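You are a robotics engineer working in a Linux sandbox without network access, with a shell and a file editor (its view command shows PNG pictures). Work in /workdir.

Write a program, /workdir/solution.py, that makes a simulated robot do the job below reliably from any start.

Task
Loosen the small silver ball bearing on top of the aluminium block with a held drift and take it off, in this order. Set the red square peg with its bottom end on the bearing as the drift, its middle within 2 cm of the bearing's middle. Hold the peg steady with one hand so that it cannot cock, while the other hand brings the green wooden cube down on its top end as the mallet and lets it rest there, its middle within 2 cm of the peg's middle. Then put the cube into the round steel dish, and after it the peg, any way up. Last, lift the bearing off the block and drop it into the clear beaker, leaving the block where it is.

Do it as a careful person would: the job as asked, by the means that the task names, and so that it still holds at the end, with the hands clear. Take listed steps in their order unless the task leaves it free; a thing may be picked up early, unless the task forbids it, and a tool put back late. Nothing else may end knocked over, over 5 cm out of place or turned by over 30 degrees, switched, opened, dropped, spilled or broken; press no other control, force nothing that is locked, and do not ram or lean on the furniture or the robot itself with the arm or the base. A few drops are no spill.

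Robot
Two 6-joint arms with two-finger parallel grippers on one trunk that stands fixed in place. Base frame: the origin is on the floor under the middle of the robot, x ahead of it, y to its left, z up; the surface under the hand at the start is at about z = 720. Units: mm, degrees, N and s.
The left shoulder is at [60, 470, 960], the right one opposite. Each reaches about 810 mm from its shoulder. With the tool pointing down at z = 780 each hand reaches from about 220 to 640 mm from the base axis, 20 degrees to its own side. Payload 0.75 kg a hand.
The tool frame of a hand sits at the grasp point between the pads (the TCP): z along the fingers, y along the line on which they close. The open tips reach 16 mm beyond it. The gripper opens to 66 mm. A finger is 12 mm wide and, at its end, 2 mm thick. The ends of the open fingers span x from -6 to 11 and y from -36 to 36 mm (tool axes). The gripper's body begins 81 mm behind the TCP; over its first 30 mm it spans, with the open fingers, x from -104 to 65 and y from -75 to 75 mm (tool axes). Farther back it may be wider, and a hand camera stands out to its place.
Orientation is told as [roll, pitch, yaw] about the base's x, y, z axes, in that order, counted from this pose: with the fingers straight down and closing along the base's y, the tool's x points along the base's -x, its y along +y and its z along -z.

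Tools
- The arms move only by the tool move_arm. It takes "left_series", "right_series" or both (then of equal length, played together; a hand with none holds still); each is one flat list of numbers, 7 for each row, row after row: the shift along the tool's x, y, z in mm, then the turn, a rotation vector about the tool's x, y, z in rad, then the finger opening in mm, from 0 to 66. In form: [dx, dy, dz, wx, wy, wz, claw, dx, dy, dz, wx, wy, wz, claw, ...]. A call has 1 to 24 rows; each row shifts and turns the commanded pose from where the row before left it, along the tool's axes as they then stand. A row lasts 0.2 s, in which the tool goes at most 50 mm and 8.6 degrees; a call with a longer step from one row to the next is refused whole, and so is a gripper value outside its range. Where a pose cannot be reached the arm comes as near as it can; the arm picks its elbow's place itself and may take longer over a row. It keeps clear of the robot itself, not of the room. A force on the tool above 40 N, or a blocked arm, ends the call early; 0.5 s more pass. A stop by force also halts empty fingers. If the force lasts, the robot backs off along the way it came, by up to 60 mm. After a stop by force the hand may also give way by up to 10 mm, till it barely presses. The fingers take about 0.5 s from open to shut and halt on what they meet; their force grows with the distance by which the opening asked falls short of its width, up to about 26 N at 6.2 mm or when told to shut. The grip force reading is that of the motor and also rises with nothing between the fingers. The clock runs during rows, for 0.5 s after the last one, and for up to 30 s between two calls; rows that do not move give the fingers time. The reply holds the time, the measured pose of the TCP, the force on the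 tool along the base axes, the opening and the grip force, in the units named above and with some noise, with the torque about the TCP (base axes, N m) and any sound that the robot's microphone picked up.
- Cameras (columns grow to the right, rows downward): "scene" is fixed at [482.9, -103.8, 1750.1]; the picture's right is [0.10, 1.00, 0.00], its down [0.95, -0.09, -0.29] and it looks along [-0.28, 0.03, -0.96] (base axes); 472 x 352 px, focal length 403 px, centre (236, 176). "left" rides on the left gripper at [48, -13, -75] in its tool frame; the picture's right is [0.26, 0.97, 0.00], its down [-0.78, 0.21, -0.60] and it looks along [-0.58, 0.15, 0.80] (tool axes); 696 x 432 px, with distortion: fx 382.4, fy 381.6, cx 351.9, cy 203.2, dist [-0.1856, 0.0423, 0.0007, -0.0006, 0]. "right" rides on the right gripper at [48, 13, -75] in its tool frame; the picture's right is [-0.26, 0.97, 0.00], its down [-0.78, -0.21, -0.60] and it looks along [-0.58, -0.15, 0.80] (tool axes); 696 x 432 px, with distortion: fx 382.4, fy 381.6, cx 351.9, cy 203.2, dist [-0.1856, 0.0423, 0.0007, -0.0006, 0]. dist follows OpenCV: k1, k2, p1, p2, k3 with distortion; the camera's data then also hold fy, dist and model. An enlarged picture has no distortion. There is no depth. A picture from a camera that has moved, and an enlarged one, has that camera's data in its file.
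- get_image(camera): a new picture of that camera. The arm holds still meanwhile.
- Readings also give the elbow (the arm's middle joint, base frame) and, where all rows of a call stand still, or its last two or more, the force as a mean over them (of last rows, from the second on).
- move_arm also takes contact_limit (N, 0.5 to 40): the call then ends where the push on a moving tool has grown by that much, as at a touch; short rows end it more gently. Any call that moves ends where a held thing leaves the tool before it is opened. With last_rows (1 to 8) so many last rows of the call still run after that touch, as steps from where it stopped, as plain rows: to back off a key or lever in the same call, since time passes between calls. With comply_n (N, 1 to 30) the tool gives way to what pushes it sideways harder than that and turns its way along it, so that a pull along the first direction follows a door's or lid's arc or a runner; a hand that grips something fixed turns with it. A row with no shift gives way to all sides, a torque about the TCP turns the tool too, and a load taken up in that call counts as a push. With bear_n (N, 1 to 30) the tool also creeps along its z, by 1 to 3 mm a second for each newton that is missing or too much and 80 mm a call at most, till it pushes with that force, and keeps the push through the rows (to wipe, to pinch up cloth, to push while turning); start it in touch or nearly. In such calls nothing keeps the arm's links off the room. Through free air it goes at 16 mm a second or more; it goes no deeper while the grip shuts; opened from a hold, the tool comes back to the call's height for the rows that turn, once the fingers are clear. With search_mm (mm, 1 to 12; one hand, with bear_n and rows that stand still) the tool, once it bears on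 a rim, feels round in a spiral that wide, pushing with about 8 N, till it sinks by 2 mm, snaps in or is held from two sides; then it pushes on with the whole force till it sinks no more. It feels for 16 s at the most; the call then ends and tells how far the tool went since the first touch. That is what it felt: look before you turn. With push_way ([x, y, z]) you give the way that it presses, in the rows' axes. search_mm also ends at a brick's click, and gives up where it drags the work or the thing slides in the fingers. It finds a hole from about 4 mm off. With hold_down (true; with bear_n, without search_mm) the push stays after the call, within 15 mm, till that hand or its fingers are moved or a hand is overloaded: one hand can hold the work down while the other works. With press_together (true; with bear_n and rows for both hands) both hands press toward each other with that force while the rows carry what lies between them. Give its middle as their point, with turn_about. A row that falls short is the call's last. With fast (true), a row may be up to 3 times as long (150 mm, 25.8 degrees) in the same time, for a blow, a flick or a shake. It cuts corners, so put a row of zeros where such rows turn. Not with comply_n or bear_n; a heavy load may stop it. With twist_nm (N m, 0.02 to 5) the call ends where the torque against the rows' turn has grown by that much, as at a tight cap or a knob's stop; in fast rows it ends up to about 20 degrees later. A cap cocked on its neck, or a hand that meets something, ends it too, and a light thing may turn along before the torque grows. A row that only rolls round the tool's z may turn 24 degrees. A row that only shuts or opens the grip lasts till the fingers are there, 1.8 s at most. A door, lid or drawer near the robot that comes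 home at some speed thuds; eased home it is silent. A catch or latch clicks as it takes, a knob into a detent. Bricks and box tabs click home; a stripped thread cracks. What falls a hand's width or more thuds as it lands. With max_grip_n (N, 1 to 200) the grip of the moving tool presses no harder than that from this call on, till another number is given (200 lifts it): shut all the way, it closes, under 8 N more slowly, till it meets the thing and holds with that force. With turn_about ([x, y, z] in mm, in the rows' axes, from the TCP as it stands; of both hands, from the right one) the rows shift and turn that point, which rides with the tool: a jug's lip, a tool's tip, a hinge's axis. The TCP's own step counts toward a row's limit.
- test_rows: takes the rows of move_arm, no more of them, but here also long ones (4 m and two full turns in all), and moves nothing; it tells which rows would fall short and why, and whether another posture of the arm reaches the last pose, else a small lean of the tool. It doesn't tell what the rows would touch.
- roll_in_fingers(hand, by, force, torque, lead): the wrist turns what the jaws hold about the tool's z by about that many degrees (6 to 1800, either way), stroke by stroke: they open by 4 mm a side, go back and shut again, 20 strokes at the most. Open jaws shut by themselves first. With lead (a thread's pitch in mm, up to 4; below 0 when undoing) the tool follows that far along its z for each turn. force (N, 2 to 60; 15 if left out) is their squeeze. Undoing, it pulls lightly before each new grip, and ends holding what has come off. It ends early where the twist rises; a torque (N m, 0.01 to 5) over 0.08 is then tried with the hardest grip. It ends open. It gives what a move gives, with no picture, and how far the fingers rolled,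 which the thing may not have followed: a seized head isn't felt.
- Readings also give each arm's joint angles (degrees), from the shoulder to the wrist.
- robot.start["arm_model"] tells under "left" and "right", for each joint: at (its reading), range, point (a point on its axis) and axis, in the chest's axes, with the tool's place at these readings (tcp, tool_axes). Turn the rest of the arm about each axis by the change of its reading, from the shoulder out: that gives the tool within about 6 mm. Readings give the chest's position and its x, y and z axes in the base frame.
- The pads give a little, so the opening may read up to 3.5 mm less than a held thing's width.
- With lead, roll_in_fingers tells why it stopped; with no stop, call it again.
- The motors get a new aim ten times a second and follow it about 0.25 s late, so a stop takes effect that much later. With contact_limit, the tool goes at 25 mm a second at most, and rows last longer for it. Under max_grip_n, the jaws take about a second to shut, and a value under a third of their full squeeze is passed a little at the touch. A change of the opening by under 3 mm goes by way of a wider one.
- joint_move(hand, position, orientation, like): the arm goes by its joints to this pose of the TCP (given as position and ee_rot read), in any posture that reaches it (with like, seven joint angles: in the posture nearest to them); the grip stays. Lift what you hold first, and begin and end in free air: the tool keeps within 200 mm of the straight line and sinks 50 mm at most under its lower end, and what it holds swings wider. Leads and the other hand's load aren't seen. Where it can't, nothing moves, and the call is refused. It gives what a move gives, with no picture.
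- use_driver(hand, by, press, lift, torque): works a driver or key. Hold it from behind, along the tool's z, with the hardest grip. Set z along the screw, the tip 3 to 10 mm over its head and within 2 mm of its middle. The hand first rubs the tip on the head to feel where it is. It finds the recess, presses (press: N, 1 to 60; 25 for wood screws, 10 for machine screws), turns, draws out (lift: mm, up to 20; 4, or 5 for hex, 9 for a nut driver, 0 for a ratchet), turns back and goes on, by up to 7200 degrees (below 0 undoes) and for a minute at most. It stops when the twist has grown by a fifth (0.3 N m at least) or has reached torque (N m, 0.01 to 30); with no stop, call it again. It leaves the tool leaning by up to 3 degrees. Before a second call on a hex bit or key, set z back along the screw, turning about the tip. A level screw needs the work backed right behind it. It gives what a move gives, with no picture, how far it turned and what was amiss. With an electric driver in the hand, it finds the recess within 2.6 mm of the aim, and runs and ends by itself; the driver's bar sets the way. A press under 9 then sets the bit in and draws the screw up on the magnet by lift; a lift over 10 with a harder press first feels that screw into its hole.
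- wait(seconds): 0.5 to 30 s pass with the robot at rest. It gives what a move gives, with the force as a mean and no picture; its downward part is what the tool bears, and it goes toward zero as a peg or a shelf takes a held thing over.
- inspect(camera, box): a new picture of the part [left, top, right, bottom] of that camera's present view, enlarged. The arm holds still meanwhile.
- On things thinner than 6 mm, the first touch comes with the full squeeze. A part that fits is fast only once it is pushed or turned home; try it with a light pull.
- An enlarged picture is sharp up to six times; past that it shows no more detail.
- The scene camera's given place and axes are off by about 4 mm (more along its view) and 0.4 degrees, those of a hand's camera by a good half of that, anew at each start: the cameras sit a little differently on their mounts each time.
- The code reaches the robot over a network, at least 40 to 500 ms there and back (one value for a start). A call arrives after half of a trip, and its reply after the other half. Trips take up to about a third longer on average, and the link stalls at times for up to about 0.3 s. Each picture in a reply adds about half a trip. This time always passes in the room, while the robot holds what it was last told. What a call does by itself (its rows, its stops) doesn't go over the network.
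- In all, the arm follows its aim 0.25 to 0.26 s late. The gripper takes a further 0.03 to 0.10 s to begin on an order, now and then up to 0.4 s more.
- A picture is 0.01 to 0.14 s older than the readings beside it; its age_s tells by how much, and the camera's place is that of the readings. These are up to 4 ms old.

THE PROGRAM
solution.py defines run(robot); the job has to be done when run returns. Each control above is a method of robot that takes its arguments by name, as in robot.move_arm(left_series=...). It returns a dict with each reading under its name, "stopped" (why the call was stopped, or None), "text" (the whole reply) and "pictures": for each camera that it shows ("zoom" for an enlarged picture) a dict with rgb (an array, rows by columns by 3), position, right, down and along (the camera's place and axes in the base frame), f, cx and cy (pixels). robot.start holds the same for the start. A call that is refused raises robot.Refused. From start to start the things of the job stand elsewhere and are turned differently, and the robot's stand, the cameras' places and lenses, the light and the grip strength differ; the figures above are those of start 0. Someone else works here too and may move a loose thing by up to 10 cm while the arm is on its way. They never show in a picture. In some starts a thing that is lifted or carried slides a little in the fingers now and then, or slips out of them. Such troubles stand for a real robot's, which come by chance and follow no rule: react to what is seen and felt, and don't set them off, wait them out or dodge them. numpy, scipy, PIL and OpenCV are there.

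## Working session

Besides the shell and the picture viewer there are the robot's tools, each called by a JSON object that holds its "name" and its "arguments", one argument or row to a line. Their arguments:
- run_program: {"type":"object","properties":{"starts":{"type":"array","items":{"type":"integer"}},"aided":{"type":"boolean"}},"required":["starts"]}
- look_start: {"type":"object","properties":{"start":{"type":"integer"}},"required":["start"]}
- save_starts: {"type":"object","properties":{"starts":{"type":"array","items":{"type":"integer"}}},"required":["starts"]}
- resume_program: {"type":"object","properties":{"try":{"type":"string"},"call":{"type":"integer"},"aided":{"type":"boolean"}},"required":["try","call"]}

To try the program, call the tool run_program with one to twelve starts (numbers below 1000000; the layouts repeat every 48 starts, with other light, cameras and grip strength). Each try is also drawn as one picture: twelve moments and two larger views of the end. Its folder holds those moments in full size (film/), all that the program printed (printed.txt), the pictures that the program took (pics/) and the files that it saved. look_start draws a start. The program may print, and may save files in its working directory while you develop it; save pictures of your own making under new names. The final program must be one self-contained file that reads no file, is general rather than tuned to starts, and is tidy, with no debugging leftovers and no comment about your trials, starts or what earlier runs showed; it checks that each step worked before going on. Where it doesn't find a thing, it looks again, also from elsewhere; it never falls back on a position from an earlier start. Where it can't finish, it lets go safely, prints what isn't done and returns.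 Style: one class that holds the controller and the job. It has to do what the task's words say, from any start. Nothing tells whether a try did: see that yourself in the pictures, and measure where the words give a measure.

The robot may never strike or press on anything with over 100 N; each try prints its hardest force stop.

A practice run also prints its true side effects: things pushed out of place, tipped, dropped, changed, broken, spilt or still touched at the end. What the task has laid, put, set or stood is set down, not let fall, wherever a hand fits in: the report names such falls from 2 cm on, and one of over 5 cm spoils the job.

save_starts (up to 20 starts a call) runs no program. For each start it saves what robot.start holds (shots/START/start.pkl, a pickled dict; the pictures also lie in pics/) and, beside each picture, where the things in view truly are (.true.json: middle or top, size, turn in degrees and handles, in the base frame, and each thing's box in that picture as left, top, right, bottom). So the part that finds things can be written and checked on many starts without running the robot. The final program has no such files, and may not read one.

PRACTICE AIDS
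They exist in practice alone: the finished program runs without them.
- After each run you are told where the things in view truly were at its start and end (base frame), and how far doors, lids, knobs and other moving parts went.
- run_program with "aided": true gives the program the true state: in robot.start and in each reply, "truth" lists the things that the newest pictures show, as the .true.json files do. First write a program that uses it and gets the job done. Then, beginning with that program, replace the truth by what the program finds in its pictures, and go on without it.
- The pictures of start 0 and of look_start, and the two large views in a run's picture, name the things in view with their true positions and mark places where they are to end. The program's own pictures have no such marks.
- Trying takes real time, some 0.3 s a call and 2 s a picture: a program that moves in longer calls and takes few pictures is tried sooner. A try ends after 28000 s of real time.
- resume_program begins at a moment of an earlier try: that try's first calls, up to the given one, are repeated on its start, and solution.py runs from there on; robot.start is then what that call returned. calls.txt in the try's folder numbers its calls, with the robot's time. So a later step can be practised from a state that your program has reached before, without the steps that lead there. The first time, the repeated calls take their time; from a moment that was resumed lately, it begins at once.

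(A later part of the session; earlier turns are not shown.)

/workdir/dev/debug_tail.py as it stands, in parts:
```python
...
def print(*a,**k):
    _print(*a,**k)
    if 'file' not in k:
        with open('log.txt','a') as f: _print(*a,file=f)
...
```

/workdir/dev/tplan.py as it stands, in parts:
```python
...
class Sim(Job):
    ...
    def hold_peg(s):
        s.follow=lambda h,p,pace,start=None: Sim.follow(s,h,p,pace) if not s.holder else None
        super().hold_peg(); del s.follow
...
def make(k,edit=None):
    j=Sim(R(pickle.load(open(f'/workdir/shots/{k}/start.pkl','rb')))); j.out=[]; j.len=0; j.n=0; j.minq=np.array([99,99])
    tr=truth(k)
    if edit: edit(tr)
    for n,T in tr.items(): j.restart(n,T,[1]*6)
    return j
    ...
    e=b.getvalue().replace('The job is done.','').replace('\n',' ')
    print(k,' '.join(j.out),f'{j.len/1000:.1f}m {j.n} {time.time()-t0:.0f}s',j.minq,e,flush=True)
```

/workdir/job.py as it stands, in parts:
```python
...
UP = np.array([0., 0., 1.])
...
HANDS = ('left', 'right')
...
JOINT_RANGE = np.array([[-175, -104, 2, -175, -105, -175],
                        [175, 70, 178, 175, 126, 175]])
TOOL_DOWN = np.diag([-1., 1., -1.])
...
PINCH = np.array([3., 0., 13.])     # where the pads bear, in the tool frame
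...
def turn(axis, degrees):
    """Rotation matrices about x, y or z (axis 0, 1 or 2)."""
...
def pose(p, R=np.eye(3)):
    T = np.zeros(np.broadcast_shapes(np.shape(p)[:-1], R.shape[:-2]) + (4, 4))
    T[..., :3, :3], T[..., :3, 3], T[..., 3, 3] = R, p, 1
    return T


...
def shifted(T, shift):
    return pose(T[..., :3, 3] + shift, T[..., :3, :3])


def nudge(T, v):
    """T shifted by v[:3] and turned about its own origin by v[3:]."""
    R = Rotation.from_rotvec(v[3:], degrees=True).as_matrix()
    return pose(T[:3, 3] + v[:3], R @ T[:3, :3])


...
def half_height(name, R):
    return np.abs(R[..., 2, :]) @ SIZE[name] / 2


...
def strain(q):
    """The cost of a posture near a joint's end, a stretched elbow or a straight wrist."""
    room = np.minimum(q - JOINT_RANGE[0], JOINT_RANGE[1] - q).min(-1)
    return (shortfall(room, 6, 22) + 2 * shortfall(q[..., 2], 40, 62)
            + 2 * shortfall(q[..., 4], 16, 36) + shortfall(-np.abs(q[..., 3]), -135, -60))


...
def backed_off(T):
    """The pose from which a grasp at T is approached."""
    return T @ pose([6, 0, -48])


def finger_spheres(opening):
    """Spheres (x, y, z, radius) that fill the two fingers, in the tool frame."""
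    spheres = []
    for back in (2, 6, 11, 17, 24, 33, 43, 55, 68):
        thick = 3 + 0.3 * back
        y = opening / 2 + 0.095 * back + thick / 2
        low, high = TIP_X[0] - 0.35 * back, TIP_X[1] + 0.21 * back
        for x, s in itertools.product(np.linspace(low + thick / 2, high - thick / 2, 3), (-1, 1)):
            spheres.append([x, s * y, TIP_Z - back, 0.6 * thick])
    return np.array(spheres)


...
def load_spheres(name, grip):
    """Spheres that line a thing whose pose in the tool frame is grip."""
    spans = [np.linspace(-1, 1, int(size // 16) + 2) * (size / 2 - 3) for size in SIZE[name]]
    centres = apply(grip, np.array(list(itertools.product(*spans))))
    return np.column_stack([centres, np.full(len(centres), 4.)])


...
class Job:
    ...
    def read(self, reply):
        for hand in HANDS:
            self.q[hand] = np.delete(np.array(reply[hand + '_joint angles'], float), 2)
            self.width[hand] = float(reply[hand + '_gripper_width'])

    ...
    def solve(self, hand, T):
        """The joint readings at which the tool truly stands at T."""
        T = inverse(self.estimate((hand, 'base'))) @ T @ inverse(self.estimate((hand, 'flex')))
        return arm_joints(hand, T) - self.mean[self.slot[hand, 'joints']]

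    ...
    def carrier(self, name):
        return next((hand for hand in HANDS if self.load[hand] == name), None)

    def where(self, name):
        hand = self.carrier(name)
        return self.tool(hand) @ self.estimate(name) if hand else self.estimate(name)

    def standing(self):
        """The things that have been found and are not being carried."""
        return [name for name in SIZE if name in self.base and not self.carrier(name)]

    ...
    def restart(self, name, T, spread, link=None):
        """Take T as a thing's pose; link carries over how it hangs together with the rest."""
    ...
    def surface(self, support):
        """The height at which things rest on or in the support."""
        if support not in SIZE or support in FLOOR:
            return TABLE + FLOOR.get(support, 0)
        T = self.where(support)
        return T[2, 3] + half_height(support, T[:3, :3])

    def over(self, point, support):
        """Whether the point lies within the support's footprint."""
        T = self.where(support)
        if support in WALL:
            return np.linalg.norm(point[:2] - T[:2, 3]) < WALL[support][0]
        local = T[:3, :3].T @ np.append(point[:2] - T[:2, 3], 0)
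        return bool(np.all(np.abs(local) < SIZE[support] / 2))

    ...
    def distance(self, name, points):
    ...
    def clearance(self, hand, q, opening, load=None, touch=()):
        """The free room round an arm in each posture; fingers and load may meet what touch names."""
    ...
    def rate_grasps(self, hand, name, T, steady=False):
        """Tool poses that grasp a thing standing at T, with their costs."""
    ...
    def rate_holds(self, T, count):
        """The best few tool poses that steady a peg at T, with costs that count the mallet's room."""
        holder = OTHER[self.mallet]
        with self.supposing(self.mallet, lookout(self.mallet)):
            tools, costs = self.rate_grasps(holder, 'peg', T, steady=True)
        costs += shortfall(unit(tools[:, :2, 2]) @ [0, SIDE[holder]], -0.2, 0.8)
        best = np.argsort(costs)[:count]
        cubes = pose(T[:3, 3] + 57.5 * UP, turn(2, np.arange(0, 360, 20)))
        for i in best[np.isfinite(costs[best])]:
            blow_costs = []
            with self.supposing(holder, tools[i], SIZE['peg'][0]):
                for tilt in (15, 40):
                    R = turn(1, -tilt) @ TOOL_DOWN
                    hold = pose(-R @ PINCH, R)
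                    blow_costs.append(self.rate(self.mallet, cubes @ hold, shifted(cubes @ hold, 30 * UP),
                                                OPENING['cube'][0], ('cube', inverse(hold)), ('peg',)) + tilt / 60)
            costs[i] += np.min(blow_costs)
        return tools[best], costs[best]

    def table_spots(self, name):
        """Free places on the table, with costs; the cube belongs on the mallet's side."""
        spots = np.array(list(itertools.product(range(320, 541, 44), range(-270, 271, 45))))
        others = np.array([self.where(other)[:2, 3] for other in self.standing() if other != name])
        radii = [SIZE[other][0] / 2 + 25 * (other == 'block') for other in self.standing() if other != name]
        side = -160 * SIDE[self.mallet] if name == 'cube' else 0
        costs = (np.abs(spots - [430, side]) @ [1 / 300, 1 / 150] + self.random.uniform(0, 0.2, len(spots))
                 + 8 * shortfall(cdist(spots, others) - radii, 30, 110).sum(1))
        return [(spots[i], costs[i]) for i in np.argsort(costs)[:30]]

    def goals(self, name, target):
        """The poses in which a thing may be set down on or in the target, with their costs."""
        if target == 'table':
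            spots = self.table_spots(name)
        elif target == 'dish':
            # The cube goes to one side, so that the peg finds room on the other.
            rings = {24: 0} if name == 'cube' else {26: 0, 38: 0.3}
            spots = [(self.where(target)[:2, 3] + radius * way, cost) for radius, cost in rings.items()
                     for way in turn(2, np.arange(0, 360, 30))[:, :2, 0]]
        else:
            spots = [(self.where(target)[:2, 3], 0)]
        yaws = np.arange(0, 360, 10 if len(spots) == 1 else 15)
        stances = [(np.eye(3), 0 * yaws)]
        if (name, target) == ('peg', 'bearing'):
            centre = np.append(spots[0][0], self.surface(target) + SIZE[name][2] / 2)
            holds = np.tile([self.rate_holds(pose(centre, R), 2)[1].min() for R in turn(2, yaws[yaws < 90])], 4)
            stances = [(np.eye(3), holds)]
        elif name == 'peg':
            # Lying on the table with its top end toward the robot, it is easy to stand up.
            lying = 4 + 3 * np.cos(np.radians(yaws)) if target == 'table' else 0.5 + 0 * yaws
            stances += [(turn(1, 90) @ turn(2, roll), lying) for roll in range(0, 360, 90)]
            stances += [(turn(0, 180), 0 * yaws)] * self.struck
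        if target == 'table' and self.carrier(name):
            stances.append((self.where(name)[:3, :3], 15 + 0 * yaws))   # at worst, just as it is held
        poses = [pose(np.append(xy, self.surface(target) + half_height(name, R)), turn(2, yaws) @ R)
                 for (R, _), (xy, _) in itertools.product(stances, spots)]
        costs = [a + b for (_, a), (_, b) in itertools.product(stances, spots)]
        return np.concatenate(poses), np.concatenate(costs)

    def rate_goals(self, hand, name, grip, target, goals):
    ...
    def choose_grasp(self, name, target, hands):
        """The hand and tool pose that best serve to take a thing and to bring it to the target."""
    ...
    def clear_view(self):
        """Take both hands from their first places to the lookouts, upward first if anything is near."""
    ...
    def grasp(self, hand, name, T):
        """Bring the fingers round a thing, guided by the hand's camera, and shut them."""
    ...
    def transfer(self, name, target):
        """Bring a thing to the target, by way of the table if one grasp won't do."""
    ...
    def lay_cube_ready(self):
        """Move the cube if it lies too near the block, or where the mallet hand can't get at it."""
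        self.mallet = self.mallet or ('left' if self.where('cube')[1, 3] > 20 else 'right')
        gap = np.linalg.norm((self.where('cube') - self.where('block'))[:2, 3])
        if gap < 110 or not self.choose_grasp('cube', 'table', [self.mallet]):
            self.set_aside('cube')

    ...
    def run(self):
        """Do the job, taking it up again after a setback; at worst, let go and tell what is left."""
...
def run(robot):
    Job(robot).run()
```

```bash
cd /workdir; python3 - <<'E'
s=open('job.py').read()
def rep(a,b):
    global s
    assert s.count(a)==1,(s.count(a),a); s=s.replace(a,b)
rep('''def finger_spheres(opening):''','''def from_above(tilt):
    """The tool's pose in the frame of an upright thing that it holds with this tilt."""
    R = turn(1, -tilt) @ TOOL_DOWN
    return pose(-R @ PINCH, R)


def finger_spheres(opening):''')
rep('''                    R = turn(1, -tilt) @ TOOL_DOWN
                    hold = pose(-R @ PINCH, R)
''','''                    hold = from_above(tilt)
''')
rep('''    def table_spots(self, name):''','''    def rate_readiness(self, cubes):
        """The mallet arm's strain in taking a cube from each pose to the peg's top with one grasp."""
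        holds = from_above(np.arange(5, 56, 5))

        def least_strain(T, step):
            T = T[..., None, :, :] @ pose(np.zeros(3), turn(2, np.arange(0, 360, step)))
            return strain(self.solve(self.mallet, T[..., None, :, :] @ holds)).min(-2)

        return (least_strain(cubes, 90) + least_strain(shifted(self.where('block'), 140 * UP), 10)).min(-1)

    def table_spots(self, name):''')
rep('''        poses = [pose(np.append(xy, self.surface(target) + half_height(name, R)), turn(2, yaws) @ R)
                 for (R, _), (xy, _) in itertools.product(stances, spots)]
        costs = [a + b for (_, a), (_, b) in itertools.product(stances, spots)]
        return np.concatenate(poses), np.concatenate(costs)
''','''        pairs = list(itertools.product(stances, spots))
        poses = np.concatenate([pose(np.append(xy, self.surface(target) + half_height(name, R)), turn(2, yaws) @ R)
                                for (R, _), (xy, _) in pairs])
        costs = np.concatenate([a + b for (_, a), (_, b) in pairs])
        if (name, target) == ('cube', 'table') and not self.struck:
            costs += 2 * np.minimum(self.rate_readiness(poses), 5)
        return poses, costs
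''')
rep('''        """Move the cube if it lies too near the block, or where the mallet hand can't get at it."""
        self.mallet = self.mallet or ('left' if self.where('cube')[1, 3] > 20 else 'right')
        gap = np.linalg.norm((self.where('cube') - self.where('block'))[:2, 3])
        if gap < 110 or not self.choose_grasp('cube', 'table', [self.mallet]):
''','''        """Move the cube if it lies too near the block, or where the mallet hand can't take it well."""
        cube = self.where('cube')
        self.mallet = self.mallet or ('left' if cube[1, 3] > 20 else 'right')
        gap = np.linalg.norm((cube - self.where('block'))[:2, 3])
        if gap < 110 or self.rate_readiness(cube) > 3 or not self.choose_grasp('cube', 'table', [self.mallet]):
''')
open('job.py','w').write(s)
E
cd dev; export OMP_NUM_THREADS=1 OPENBLAS_NUM_THREADS=1; cat > tready.py <<'E'
from tplan import *
np.set_printoptions(precision=1)
o=[]
for k in range(48):
    j=make(k); j.mallet='right'; o.append(f"{k}:{j.rate_readiness(j.where('cube')):.1f}")
print(' '.join(o))
j=make(33); j.mallet='right'
for x in range(320,600,44):
    print(x,' '.join(f"{j.rate_readiness(pose(np.array([x,y,740.]),turn(2,np.arange(0,90,15)))).min():4.1f}" for y in range(-360,181,45)))
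t=time.time(); g=j.goals('cube','table'); print(time.time()-t); i=np.argsort(g[1])[:20:4]; print(g[0][i,:2,3],g[1][i])
E
python3 tready.py; python3 tplan.py "[33]"
```

```text
0:0.0 1:0.0 2:0.0 3:0.0 4:0.0 5:0.0 6:0.0 7:0.0 8:0.0 9:0.0 10:0.0 11:0.0 12:0.0 13:0.0 14:0.0 15:0.0 16:0.0 17:0.0 18:0.0 19:0.0 20:0.0 21:0.0 22:0.0 23:0.0 24:0.0 25:0.0 26:0.0 27:0.0 28:0.0 29:0.0 30:0.0 31:0.0 32:0.1 33:inf 34:0.4 35:0.1 36:0.0 37:0.1 38:0.0 39:0.0 40:0.0 41:0.0 42:0.0 43:0.0 44:0.0 45:0.0 46:0.0 47:0.0
320  0.3  0.2  0.1  0.0  0.0  0.0  0.0  0.1  0.1  0.2  0.3  0.8  2.9
364  0.1  0.0  0.0  0.0  0.0  0.0  0.0  0.1  0.2  0.3  0.5  1.1  inf
408  0.0  0.0  0.0  0.0  0.0  0.1  0.1  0.1  0.2  0.4  0.7  2.3  inf
452  0.0  0.0  0.0  0.0  0.1  0.1  0.2  0.2  0.3  0.6  1.3  inf  inf
496  0.0  0.0  0.0  0.1  0.1  0.1  0.2  0.4  0.5  1.1  inf  inf  inf
540  0.1  0.1  0.1  0.1  0.2  0.2  0.3  0.5  0.9  inf  inf  inf  inf
584  0.1  0.2  0.2  0.2  0.3  0.4  0.6  1.2  inf  inf  inf  inf  inf
0.03728294372558594
[[ 540. -135.]
 [ 540. -180.]
 [ 496. -225.]
 [ 496. -225.]
 [ 540. -225.]] [1.  1.  1.1 1.1 1.1]
33 cu:r15/49/0.1 >tab:r15/54/0.0 pe:l30/42/0.2 >bea:l30/68/0.0 pe:l65/19/0.7 cu:r40/24/0.0 >peg:r40/14/0.3 cu:r40/21/0.4 >dis:r40/12/0.0 pe:l35/39/0.0 >dis:l35/14/0.2 be:l20/35/0.1 >bea:l0/7/0.0 d6 9.0m 57 20s [51. 30.]  
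```

```bash
cd /workdir; for d in runs/*; do if ! grep -q FAULT $d/printed.txt; then grep -H "slipped\|slid\|stopped\|sits wrongly\|did not stay\|Not done" $d/printed.txt | sed 's/printed.txt://' | cut -c1-150 | uniq -c; fi; done | tail -60; cp job.py dev/job_v14.py; cp job.py solution.py
```

```text
      1 runs/004_start0/dict_keys(['stopped', 'text', 'time_s', 'left_position', 'left_ee_rot', 'left_ft_force', 'left_torque', 'left_gripper_width', 'left_gr
      1 runs/004_start0/== still pics [] stopped None
      1 runs/004_start0/1.2139904499053955 dict_keys(['stopped', 'text', 'time_s', 'left_position', 'left_ee_rot', 'left_ft_force', 'left_mean force', 'left_t
      1 runs/004_start0/== wait pics [] stopped None
      1 runs/004_start0/== test pics [] stopped None
      1 runs/004_start0/dict_keys(['stopped', 'text', 'left hand would fall short', 'truth', 'pictures'])
      1 runs/004_start0/== test pics [] stopped None
      1 runs/004_start0/== inspect pics ['zoom'] stopped None
      1 runs/004_start0/== get pics ['scene'] stopped None
      1 runs/012_start97/   STOP move_arm stopped in row 18 (right hand): the held thing left the tool; the commanded pose is now the measured one time_s: 717
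      1 runs/012_start97/Setback: the right arm was stopped (stopped in row 18 (right hand): the held thing left the tool; the commanded pose is now the measu
      1 runs/012_start97/Not done: putting the cube into the dish; putting the peg into the dish; putting the bearing into the beaker
      1 runs/013_start100/Not done: striking the held peg on the bearing with the cube; putting the cube into the dish; putting the peg into the dish; putting
      1 runs/013_start97/Not done: striking the held peg on the bearing with the cube; putting the cube into the dish; putting the peg into the dish; putting 
      1 runs/013_start98/Not done: putting the peg into the dish; putting the bearing into the beaker
      1 runs/013_start99/Setback: the peg sits wrongly in the fingers.
      1 runs/013_start99/   STOP move_arm stopped in row 13 (right hand): the held thing left the tool; the commanded pose is now the measured one time_s: 819
      1 runs/013_start99/Setback: the right arm was stopped (stopped in row 13 (right hand): the held thing left the tool; the commanded pose is now the measu
      1 runs/013_start99/   STOP move_arm stopped in row 10 (left hand): the held thing left the tool; the commanded pose is now the measured one time_s: 1226
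      1 runs/013_start99/Setback: the left arm was stopped (stopped in row 10 (left hand): the held thing left the tool; the commanded pose is now the measure
      1 runs/013_start99/   STOP move_arm stopped in row 10 (left hand): the held thing left the tool; the commanded pose is now the measured one time_s: 1400
      1 runs/013_start99/Setback: the left arm was stopped (stopped in row 10 (left hand): the held thing left the tool; the commanded pose is now the measure
      1 runs/013_start99/   STOP move_arm stopped in row 10 (left hand): the held thing left the tool; the commanded pose is now the measured one time_s: 1513
      1 runs/013_start99/Setback: the left arm was stopped (stopped in row 10 (left hand): the held thing left the tool; the commanded pose is now the measure
      1 runs/013_start99/Not done: putting the peg into the dish; putting the bearing into the beaker
      1 runs/015_start107/Not done: striking the held peg on the bearing with the cube; putting the cube into the dish; putting the peg into the dish; putting
      1 runs/015_start99/Setback: the peg sits wrongly in the fingers.
      1 runs/015_start99/Not done: striking the held peg on the bearing with the cube; putting the cube into the dish; putting the peg into the dish; putting 
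      1 runs/016_start131/Not done: putting the bearing into the beaker
      1 runs/016_start49/Not done: striking the held peg on the bearing with the cube; putting the cube into the dish; putting the peg into the dish; putting 
      1 runs/027_start10847/Setback: the right arm was stopped (stopped in row 18 (right hand): the held thing left the tool; the commanded pose is now the me
      1 runs/028_start245/The peg has slid to the fingertips; taking it anew.
      2 runs/028_start245/The cube has slid to the fingertips; taking it anew.
      1 runs/028_start245/The peg has slid to the fingertips; taking it anew.
      1 runs/028_start246/The peg has slid to the fingertips; taking it anew.
      2 runs/028_start246/The cube has slid to the fingertips; taking it anew.
      1 runs/028_start246/The peg has slid to the fingertips; taking it anew.
      2 runs/028_start248/The cube has slid to the fingertips; taking it anew.
      1 runs/028_start248/The peg has slid to the fingertips; taking it anew.
      1 runs/029_start24011/Not done: putting the peg into the dish; putting the bearing into the beaker
      1 runs/037_start28822/The cube has slid to the fingertips; taking it anew.
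      1 runs/050_start33632/The peg has slid to the fingertips; taking it anew.
```

{"name": "run_program", "arguments": {
  "starts": [33633,38433,43233,48033]
}}

```text
start 33633: the program ran to its end; ended at 471 s after 225 calls; force stops 0; side effects: none; picture: runs/051_start33633/film.png
truly, at the start (base frame, mm): square peg middle [613.0, 141.0, 757.0], turned 64.0 degrees; ball bearing middle [520.0, 50.0, 769.0], turned -90.0 degrees; wooden cube middle [572.0, -198.0, 740.0], turned -65.0 degrees; steel parts dish middle [347.0, -144.0, 741.0], turned 73.0 degrees; lab beaker middle [405.0, 164.0, 767.0], turned 135.0 degrees; aluminium block middle [520.0, 50.0, 743.0], turned -90.0 degrees
truly, at the end (base frame, mm): square peg middle [325.0, -132.0, 771.0], turned 45.0 degrees; ball bearing middle [401.0, 166.0, 727.0], turned -86.0 degrees; wooden cube middle [370.0, -156.0, 754.0], turned 150.0 degrees; steel parts dish middle [347.0, -144.0, 741.0], turned 73.0 degrees; lab beaker middle [405.0, 164.0, 767.0], turned 135.0 degrees
The job is done.

start 38433: the program ran to its end; ended at 455 s after 231 calls; force stops 0; side effects: none; picture: runs/051_start38433/film.png
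truly, at the start (base frame, mm): square peg middle [613.0, 141.0, 757.0], turned 64.0 degrees; ball bearing middle [520.0, 50.0, 769.0], turned -90.0 degrees; wooden cube middle [572.0, -198.0, 740.0], turned -65.0 degrees; steel parts dish middle [347.0, -144.0, 741.0], turned 73.0 degrees; lab beaker middle [405.0, 164.0, 767.0], turned 135.0 degrees; log book middle [558.0, 910.0, 1060.0], turned -88.0 degrees; computer tower middle [560.0, 912.0, 888.0], turned -90.0 degrees; aluminium block middle [520.0, 50.0, 743.0], turned -90.0 degrees
truly, at the end (base frame, mm): square peg middle [326.0, -133.0, 771.0], turned 44.0 degrees; ball bearing middle [402.0, 167.0, 727.0], turned -85.0 degrees; wooden cube middle [368.0, -156.0, 754.0], turned 151.0 degrees; steel parts dish middle [347.0, -144.0, 741.0], turned 73.0 degrees; lab beaker middle [405.0, 164.0, 767.0], turned 135.0 degrees
The job is done.

start 43233: the program ran to its end; ended at 516 s after 223 calls; force stops 0; side effects: none; picture: runs/051_start43233/film.png
truly, at the start (base frame, mm): square peg middle [613.0, 141.0, 757.0], turned 64.0 degrees; ball bearing middle [520.0, 50.0, 769.0], turned -90.0 degrees; wooden cube middle [572.0, -198.0, 740.0], turned -65.0 degrees; steel parts dish middle [347.0, -144.0, 741.0], turned 73.0 degrees; lab beaker middle [405.0, 164.0, 767.0], turned 135.0 degrees; aluminium block middle [520.0, 50.0, 743.0], turned -90.0 degrees
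truly, at the end (base frame, mm): square peg middle [328.0, -133.0, 771.0], turned 45.0 degrees; ball bearing middle [403.0, 167.0, 727.0], turned -85.0 degrees; wooden cube middle [369.0, -155.0, 754.0], turned -119.0 degrees; steel parts dish middle [347.0, -144.0, 741.0], turned 73.0 degrees; lab beaker middle [405.0, 164.0, 767.0], turned 135.0 degrees
The job is done.

start 48033: the program ran to its end; ended at 545 s after 239 calls; force stops 0; side effects: none; picture: runs/051_start48033/film.png
truly, at the start (base frame, mm): square peg middle [613.0, 141.0, 757.0], turned 64.0 degrees; ball bearing middle [520.0, 50.0, 769.0], turned -90.0 degrees; wooden cube middle [572.0, -198.0, 740.0], turned -65.0 degrees; steel parts dish middle [347.0, -144.0, 741.0], turned 73.0 degrees; lab beaker middle [405.0, 164.0, 767.0], turned 135.0 degrees; aluminium block middle [520.0, 50.0, 743.0], turned -90.0 degrees
truly, at the end (base frame, mm): square peg middle [326.0, -133.0, 771.0], turned 45.0 degrees; ball bearing middle [393.0, 175.0, 727.0], turned -87.0 degrees; wooden cube middle [368.0, -156.0, 754.0], turned -120.0 degrees; steel parts dish middle [347.0, -144.0, 741.0], turned 73.0 degrees; lab beaker middle [405.0, 164.0, 767.0], turned 135.0 degrees
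The job is done.
```

```bash
cd /workdir/dev; export OMP_NUM_THREADS=1 OPENBLAS_NUM_THREADS=1; cat > tmoved.py <<'E'
from tplan import *
import copy,io,contextlib
class Done(BaseException): pass
class Moved(Sim):
    todo=None; name='cube'
    def glance(s):
        if s.todo is not None and s.cur==s.name and not s.carrier(s.name):
            s.restart(s.name,s.todo,[1]*6); s.todo=None; raise RuntimeError('moved')
    def strike(s):
        super().strike(); raise Done
rng=np.random.default_rng(int(sys.argv[2]))
for k in eval(sys.argv[1]):
    j=make(k); j.__class__=Moved; j.clear_view(); j.mallet='right'
    c0=j.where('cube')
    pre = not (np.linalg.norm((c0-j.where('block'))[:2,3])<110 or j.rate_readiness(c0)>3)
    if pre: j.transfer('peg','bearing'); j.hold_peg()
    j.clear_view=None
    for i in range(int(sys.argv[3])):
        while True:
            a=rng.uniform(0,2*np.pi); r=rng.uniform(70,100); T=nudge(c0,np.array([r*np.cos(a),r*np.sin(a),0,0,0,rng.uniform(-30,30)]))
            pts=load_spheres('cube',T)[:,:3]
            if all(j.distance(n,pts).min()>12 and not j.over(T[:3,3],n) for n in j.standing() if n!='cube') and T[1,3]>-420 and T[0,3]<660: break
        m=copy.deepcopy(j); m.clear_view=lambda:None; m.todo=T; m.out=[]; b=io.StringIO(); t0=time.time(); ok=False
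        try:
            with contextlib.redirect_stdout(b): m.run()
        except Done: ok=True
        print(k,T[:2,3],'OK' if ok else 'FAIL',' '.join(m.out),f'{time.time()-t0:.0f}s',b.getvalue().replace('Setback: moved.','').replace('\n',' ')[:200],flush=True)
E
nohup python3 tmoved.py "range(48)" 0 4 > moved0.txt 2>&1 &
sleep 560; cat moved0.txt | cut -c1-260
```

```text
0 [ 586. -184.] OK cu:r20/44/0.1 >peg:r20/16/0.0 4s  
0 [ 579. -231.] OK cu:r15/50/0.0 >peg:r15/16/0.0 5s  
0 [ 536. -249.] OK cu:r5/53/0.0 >peg:r5/16/0.0 5s  
0 [ 535. -108.] OK cu:r10/6/0.7 >peg:r10/16/0.0 3s  
1 [ 548. -213.] OK cu:r25/47/0.1 >peg:r25/21/0.0 5s  
1 [ 637. -229.] OK cu:r30/29/0.2 >peg:r30/20/0.0 4s  
1 [ 512. -346.] OK cu:r25/40/0.0 >peg:r25/21/0.0 6s  
1 [ 542. -368.] OK cu:r25/42/0.1 >peg:r25/21/0.0 6s  
2 [ 469. -293.] OK cu:r10/51/0.0 >peg:r10/16/0.0 7s  
2 [ 388. -200.] OK cu:r5/17/0.0 >peg:r5/16/0.0 5s  
2 [ 429. -141.] OK cu:r25/31/0.0 >tab:r25/50/0.0 pe:l-60/30/0.2 cu:r10/49/0.0 >peg:r10/16/0.0 8s  
2 [ 418. -254.] OK cu:r10/17/0.0 >peg:r10/16/0.0 6s  
3 [ 559. -387.] OK cu:r10/50/0.0 >peg:r10/21/0.0 7s  
3 [ 582. -290.] OK cu:r15/48/0.0 >peg:r15/21/0.0 9s  
3 [ 506. -242.] OK cu:r10/36/0.0 >peg:r10/21/0.0 6s  
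3 [ 462. -274.] OK cu:r5/46/0.0 >peg:r5/21/0.0 7s  
4 [ 496. -406.] OK cu:r5/53/0.0 >peg:r5/16/0.0 8s  
4 [ 411. -289.] OK cu:r10/32/0.0 >peg:r10/16/0.0 6s  
4 [ 405. -370.] OK cu:r5/52/0.1 >peg:r5/16/0.0 8s  
4 [ 505. -239.] OK cu:r10/51/0.0 >peg:r10/16/0.0 8s  
5 [ 471. -135.] OK cu:r20/24/0.0 >tab:r20/66/0.0 pe:l-65/17/0.6 cu:r10/51/0.0 >peg:r10/20/0.0 9s  
5 [ 481. -216.] OK cu:r10/51/0.0 >peg:r10/20/0.0 7s  
5 [ 468. -220.] OK cu:r10/51/0.0 >peg:r10/20/0.0 8s  
5 [ 490. -234.] OK cu:r10/51/0.0 >peg:r10/20/0.0 8s  
6 [ 500. -301.] OK cu:r20/49/0.0 >peg:r20/16/0.0 8s  
6 [ 494. -146.] OK cu:r20/49/0.0 >peg:r20/16/0.0 6s  
6 [ 472. -302.] OK cu:r20/49/0.0 >peg:r20/16/0.0 8s  
6 [ 466. -319.] OK cu:r20/49/0.0 >peg:r20/16/0.0 7s  
7 [541. -60.] OK pe:l25/44/0.0 >bea:l25/99/0.0 pe:l-60/30/0.1 cu:r25/32/0.3 >peg:r25/16/0.0 7s  
7 [542. -67.] OK pe:l25/44/0.0 >bea:l25/99/0.0 pe:l-60/30/0.1 cu:r-15/13/1.6 >peg:r-15/16/0.0 7s  
7 [ 456. -168.] OK pe:l25/44/0.0 >bea:l25/99/0.0 pe:l-60/30/0.1 cu:r5/35/0.0 >peg:r5/16/0.0 9s  
7 [539. -45.] OK pe:l25/44/0.0 >bea:l25/99/0.0 pe:l-60/30/0.1 pe:l-60/30/0.1 cu:r30/44/0.4 >tab:r30/37/0.0 pe:l-60/30/0.1 cu:r5/53/0.0 >peg:r5/16/0.0 12s  Setback: no hand can get at the cube. Setback: no hand can get at the cube. 
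8 [ 453. -100.] OK cu:r20/29/0.1 >tab:r20/56/0.0 pe:l65/25/0.2 cu:r25/48/0.0 >peg:r25/15/0.0 9s  
8 [ 427. -199.] OK cu:r-15/43/0.0 >peg:r-15/14/0.0 8s  
8 [ 558. -219.] OK cu:r25/40/0.0 >peg:r25/15/0.0 6s  
8 [478. -84.] OK cu:r25/33/0.1 >peg:r25/15/0.0 5s  
9 [ 398. -297.] OK cu:r5/53/0.1 >peg:r5/16/0.0 9s  
9 [ 557. -367.] OK cu:r10/50/0.0 >peg:r10/16/0.0 9s  
9 [ 400. -399.] OK cu:r10/51/0.0 >peg:r10/16/0.0 9s  
9 [ 398. -292.] OK cu:r10/51/0.0 >peg:r10/16/0.0 9s  
10 [ 520. -371.] OK cu:r15/48/0.0 >peg:r15/21/0.0 8s  
10 [ 565. -292.] OK cu:r15/49/0.0 >peg:r15/20/0.0 7s  
10 [ 439. -361.] OK cu:r15/50/0.0 >peg:r15/21/0.0 8s  
10 [ 553. -323.] OK cu:r15/48/0.0 >peg:r15/21/0.0 8s  
11 [ 625. -190.] OK cu:r25/30/0.3 >peg:r25/20/0.0 5s  
11 [ 450. -213.] OK cu:r20/30/0.1 >peg:r20/19/0.0 6s  
11 [ 521. -147.] OK cu:r15/41/0.0 >tab:r15/48/0.0 pe:l-65/17/0.8 cu:r20/44/0.0 >peg:r20/19/0.0 9s  
11 [ 612. -278.] OK cu:r20/44/0.0 >peg:r20/19/0.0 5s  
12 [ 524. -199.] OK cu:r10/51/0.0 >peg:r10/16/0.0 6s  
12 [ 514. -261.] OK cu:r10/51/0.0 >peg:r10/16/0.0 8s  
12 [ 539. -221.] OK cu:r10/50/0.0 >peg:r10/16/0.0 7s  
12 [ 495. -255.] OK cu:r10/51/0.0 >peg:r10/16/0.0 8s  
13 [ 449. -271.] OK cu:r25/48/0.0 >peg:r25/16/0.0 7s  
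13 [ 416. -132.] OK cu:r25/22/0.1 >peg:r25/16/0.0 7s  
13 [ 426. -227.] OK cu:r25/30/0.0 >peg:r25/16/0.0 7s  
13 [ 421. -202.] OK cu:r25/35/0.1 >peg:r25/16/0.0 6s  
14 [ 433. -224.] OK cu:r25/48/0.0 >peg:r25/16/0.0 6s  
14 [ 583. -206.] OK cu:r25/40/0.1 >peg:r25/16/0.0 5s  
14 [ 531. -111.] OK cu:r25/45/0.1 >peg:r25/16/0.0 5s  
14 [ 418. -235.] OK cu:r25/48/0.0 >peg:r25/16/0.0 5s  
15 [ 500. -108.] OK cu:r10/19/0.1 >tab:r10/56/0.0 pe:r5/18/0.0 >bea:r5/116/0.0 pe:l-60/30/0.2 cu:r15/50/0.0 >peg:r15/15/0.0 10s  
15 [ 413. -217.] OK pe:r5/18/0.0 >bea:r5/116/0.0 pe:l-60/30/0.2 cu:r15/32/0.0 >peg:r15/16/0.0 10s  
15 [ 483. -205.] OK pe:r5/18/0.0 >bea:r5/116/0.0 pe:l-60/30/0.2 cu:r15/50/0.0 >peg:r15/16/0.0 10s  
15 [ 434. -242.] OK pe:r5/18/0.0 >bea:r5/116/0.0 pe:l-60/30/0.2 cu:r15/42/0.0 >peg:r15/16/0.0 11s  
16 [ 407. -117.] OK cu:r15/23/0.0 >peg:r15/16/0.0 5s  
16 [ 259. -128.] OK cu:r20/19/0.0 >peg:r20/16/0.0 4s  
16 [ 415. -101.] OK cu:r5/23/0.0 >tab:r5/77/0.0 pe:l-60/30/0.2 cu:r20/49/0.0 >peg:r20/16/0.0 7s  
16 [ 372. -228.] OK cu:r15/22/0.1 >peg:r15/16/0.0 5s  
17 [ 548. -173.] OK cu:r15/50/0.0 >peg:r15/16/0.0 6s  
17 [ 414. -252.] OK cu:r20/18/0.0 >peg:r20/16/0.0 7s  
```

```bash
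cd /workdir/dev; sleep 570; wc -l moved0.txt; grep "Setback\|FAIL" moved0.txt | cut -c1-300
```

```text
148 moved0.txt
7 [539. -45.] OK pe:l25/44/0.0 >bea:l25/99/0.0 pe:l-60/30/0.1 pe:l-60/30/0.1 cu:r30/44/0.4 >tab:r30/37/0.0 pe:l-60/30/0.1 cu:r5/53/0.0 >peg:r5/16/0.0 12s  Setback: no hand can get at the cube. Setback: no hand can get at the cube. 
35 [ 651. -147.] FAIL  2s  Setback: no hand can get at the cube. Setback: no hand can get at the cube. Setback: no hand can get at the cube. Setback: no hand can get at the cube. Setback: no hand can get at the cube. Setback: 
```

```bash
cd /workdir/dev; for i in $(seq 57); do pgrep -f tmoved.py >/dev/null || break; sleep 10; done; wc -l moved0.txt; grep "Setback\|FAIL" moved0.txt | cut -c1-330
```

```text
192 moved0.txt
7 [539. -45.] OK pe:l25/44/0.0 >bea:l25/99/0.0 pe:l-60/30/0.1 pe:l-60/30/0.1 cu:r30/44/0.4 >tab:r30/37/0.0 pe:l-60/30/0.1 cu:r5/53/0.0 >peg:r5/16/0.0 12s  Setback: no hand can get at the cube. Setback: no hand can get at the cube. 
35 [ 651. -147.] FAIL  2s  Setback: no hand can get at the cube. Setback: no hand can get at the cube. Setback: no hand can get at the cube. Setback: no hand can get at the cube. Setback: no hand can get at the cube. Setback: 
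```

```bash
cd /workdir; for d in runs/*; do if [ -f $d/log.txt ] && ! grep -q FAULT $d/printed.txt; then n=$(grep -c "find scene cube" $d/log.txt); if [ $n -gt 1 ]; then echo $d $(grep "find scene cube" $d/log.txt | head -2 | sed 's/find scene cube//; s/\[0\.[0-9, .]*\]//' ); fi; fi; done | cut -c1-150; cat runs/0{27,29,37,50}*/printed.txt | grep Setback | sort | uniq -c
```

```text
runs/018_start178 [8 5s] [ 582.9 -247.4 740. ] [75 142s] [ 633.5 -167.3 740. ] [0, 0.74, 0, 0, 0, 0]
runs/021_start210 [8 5s] [ 528.1 -205. 740. ] [70 124s] [ 581.4 -131.7 740. ] [0, 0.89]
runs/021_start220 [8 5s] [ 451.2 -323.5 740. ] [68 117s] False [0, 0, 0, 0, 0, 0]
runs/026_start227 [8 5s] [ 549.6 -125.8 740. ] [91 199s] [ 530.4 -180.3 740. ] [0, 0.88]
runs/026_start231 [8 5s] [ 546.6 -227.5 740. ] [70 111s] False [0, 0, 0, 0, 0, 0]
runs/028_start247 [12 4s] [450.8 -86.8 740. ] [35 32s] False [0, 0, 0, 0, 0, 0]
runs/032_start24009 [8 5s] [ 477.5 -335. 740. ] [79 154s] [ 435.8 -298.3 740. ] [0, 0.88]
     11 Setback: no hand can get at the peg.
      4 Setback: the cube has been moved.
      1 Setback: the cube is not where it was.
      1 Setback: the peg has been moved.
      1 Setback: the right arm was stopped (stopped in row 18 (right hand): the held thing left the tool; the commanded pose is now the measured one).
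      1 Setback: the right camera does not see the cube in its place.
      9 Setback: the right hand cannot bring the cube to the peg.
```

```bash
cd /workdir/dev; export OMP_NUM_THREADS=1 OPENBLAS_NUM_THREADS=1; cat > tcubefar.py <<'E'
from tplan import *
j=make(35); j.clear_view(); j.mallet='right'
print('x  y: share of yaws graspable')
for y in (-300,-250,-200,-150,-100,-50,0):
    row=[]
    for x in (600,620,640,660,680):
        ok=0
        for yaw in range(0,90,10):
            j.restart('cube',pose(np.array([x,y,740.]),turn(2,yaw)),[1]*6)
            ok+=any(np.isfinite(j.rate_grasps(h,'cube',j.where('cube'))[1].min()) for h in HANDS)
        row.append(ok)
    print(y,row)
j.restart('cube',pose(np.array([651,-147,740.]),turn(2,int(sys.argv[1]))),[1]*6)
t,c=j.rate_grasps('right','cube',j.where('cube')); q=j.solve('right',t); qh=j.solve('right',backed_off(t))
for i in range(len(t)):
    if np.isfinite(q[i]).all(): print(round(np.degrees(np.arctan2(-t[i,2,0],-t[i,2,2]))),q[i],f'{strain(q[i]):.1f} {strain(qh[i]):.1f}',j.clearance('right',q[i][None],52,None,('cube','table')),j.clearance('right',qh[i][None],52,None,('cube','table')) if np.isfinite(qh[i]).all() else None)
E
python3 tcubefar.py 70 | head -70
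```

```text
x  y: share of yaws graspable
-300 [9, 9, 9, 9, 9]
-250 [9, 9, 9, 9, 9]
-200 [9, 9, 9, 8, 7]
-150 [9, 9, 8, 6, 3]
-100 [9, 7, 5, 0, 0]
-50 [5, 3, 0, 0, 0]
0 [0, 0, 0, 0, 0]
-55 [ 42.  73.  43. -65.  53. -81.] inf inf [-24.] [-38.]
-50 [ 41.  73.  41. -57.  53. -88.] inf 1.3 [-20.] [-21.]
-45 [ 40.  73.  38. -49.  54. -95.] inf 1.5 [-19.] [-10.]
-40 [  39.   74.   34.  -41.   57. -103.] inf 2.0 [-17.] [5.]
-35 [  38.   77.   26.  -33.   62. -110.] inf inf [-10.] [21.]
35 [ 37.  78.  22. -33.  63.  68.] inf inf [10.] [49.]
40 [ 38.  75.  32. -40.  58.  76.] inf 1.8 [7.] [36.]
45 [ 40.  73.  37. -48.  55.  83.] inf 1.4 [6.] [24.]
50 [ 41.  73.  41. -56.  53.  91.] inf 1.2 [8.] [13.]
55 [ 42.  73.  43. -64.  53.  98.] inf inf [3.] [6.]
-55 [17. 68. 54. 71. 44. 77.] inf 0.6 [-44.] [-32.]
-50 [17. 68. 52. 62. 44. 86.] inf 0.5 [-44.] [-15.]
-45 [18. 68. 49. 52. 45. 96.] inf 0.4 [-37.] [1.]
-40 [ 19.  68.  45.  43.  47. 105.] inf 0.6 [-23.] [18.]
-35 [ 21.  70.  39.  34.  52. 114.] inf 1.2 [-10.] [33.]
-30 [ 22.  73.  30.  26.  58. 121.] inf 2.5 [4.] [48.]
30 [ 22.  75.  26.  25.  60. -57.] inf 2.0 [14.] [52.]
35 [ 21.  71.  37.  33.  53. -65.] inf 1.0 [5.] [41.]
40 [ 20.  69.  43.  42.  48. -73.] inf 0.6 [-3.] [30.]
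45 [ 19.  68.  48.  51.  45. -83.] inf 0.4 [-12.] [18.]
50 [ 18.  68.  51.  61.  44. -92.] inf 0.5 [-21.] [5.]
55 [  17.   68.   54.   71.   44. -102.] inf 0.6 [-30.] [-8.]
-55 [ 42.  72.  44. -65.  53. -81.] inf 1.1 [-20.] [-29.]
-50 [ 41.  71.  42. -57.  53. -88.] inf 1.1 [-20.] [-16.]
-45 [ 40.  72.  39. -49.  54. -96.] inf 1.3 [-19.] [-2.]
-40 [  39.   73.   35.  -41.   57. -103.] inf 1.9 [-15.] [14.]
-35 [  38.   75.   27.  -33.   62. -110.] inf inf [-3.] [30.]
35 [ 37.  77.  23. -33.  63.  68.] inf inf [18.] [56.]
40 [ 38.  73.  33. -40.  58.  76.] inf 1.7 [13.] [43.]
45 [ 40.  72.  38. -48.  55.  83.] inf 1.2 [9.] [30.]
50 [ 41.  71.  41. -56.  53.  91.] inf 1.1 [8.] [18.]
55 [ 42.  72.  44. -64.  53.  98.] inf 1.1 [9.] [8.]
-55 [17. 67. 55. 71. 44. 78.] inf 0.4 [-44.] [-23.]
-50 [17. 66. 53. 61. 44. 87.] inf 0.4 [-42.] [-6.]
-45 [18. 67. 50. 52. 45. 97.] inf 0.4 [-28.] [10.]
-40 [ 19.  67.  46.  42.  48. 106.] inf 0.5 [-14.] [27.]
-35 [ 21.  69.  40.  34.  52. 114.] inf 1.1 [-1.] [42.]
-30 [ 22.  72.  31.  26.  59. 122.] inf 2.4 [13.] [53.]
30 [ 22.  74.  27.  25.  61. -57.] inf 1.9 [23.] [57.]
35 [ 21.  70.  37.  33.  53. -64.] inf 0.9 [14.] [50.]
40 [ 20.  68.  44.  41.  48. -73.] inf 0.5 [6.] [39.]
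45 [ 19.  67.  49.  51.  45. -82.] inf 0.3 [-3.] [27.]
50 [ 18.  66.  52.  61.  44. -92.] inf 0.4 [-12.] [14.]
55 [  17.   67.   55.   70.   44. -101.] inf 0.5 [-21.] [1.]
```

```bash
cd /workdir/dev; export OMP_NUM_THREADS=1 OPENBLAS_NUM_THREADS=1; cat > tcubefar2.py <<'E'
from tplan import *
import job
rng=np.random.default_rng(1); bad={70:[],74:[]}; n=0
for k in range(48):
    j=make(k); j.clear_view(); c0=j.where('cube')
    for i in range(40):
        a=rng.uniform(0,2*np.pi); r=rng.uniform(50,100); T=nudge(c0,np.array([r*np.cos(a),r*np.sin(a),0,0,0,rng.uniform(-30,30)]))
        pts=load_spheres('cube',T)[:,:3]
        if not all(j.distance(m,pts).min()>12 and not j.over(T[:3,3],m) for m in j.standing() if m!='cube'): continue
        n+=1; j.restart('cube',T,[1]*6)
        for lim in bad:
            job.JOINT_RANGE[1,1]=lim
            if any(np.isfinite(j.rate_grasps(h,'cube',T)[1].min()) for h in HANDS[::-1]): break
            bad[lim].append((k,*T[:2,3].round().astype(int).tolist()))
        job.JOINT_RANGE[1,1]=70
print(n,bad)
E
python3 tcubefar2.py
```

```text
1759 {70: [(32, 589, -12), (32, 536, -30), (32, 597, -11), (34, 679, -214), (35, 612, -63), (35, 532, -65), (36, 485, -57), (36, 482, -57)], 74: [(35, 612, -63), (35, 532, -65), (36, 485, -57), (36, 482, -57)]}
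```

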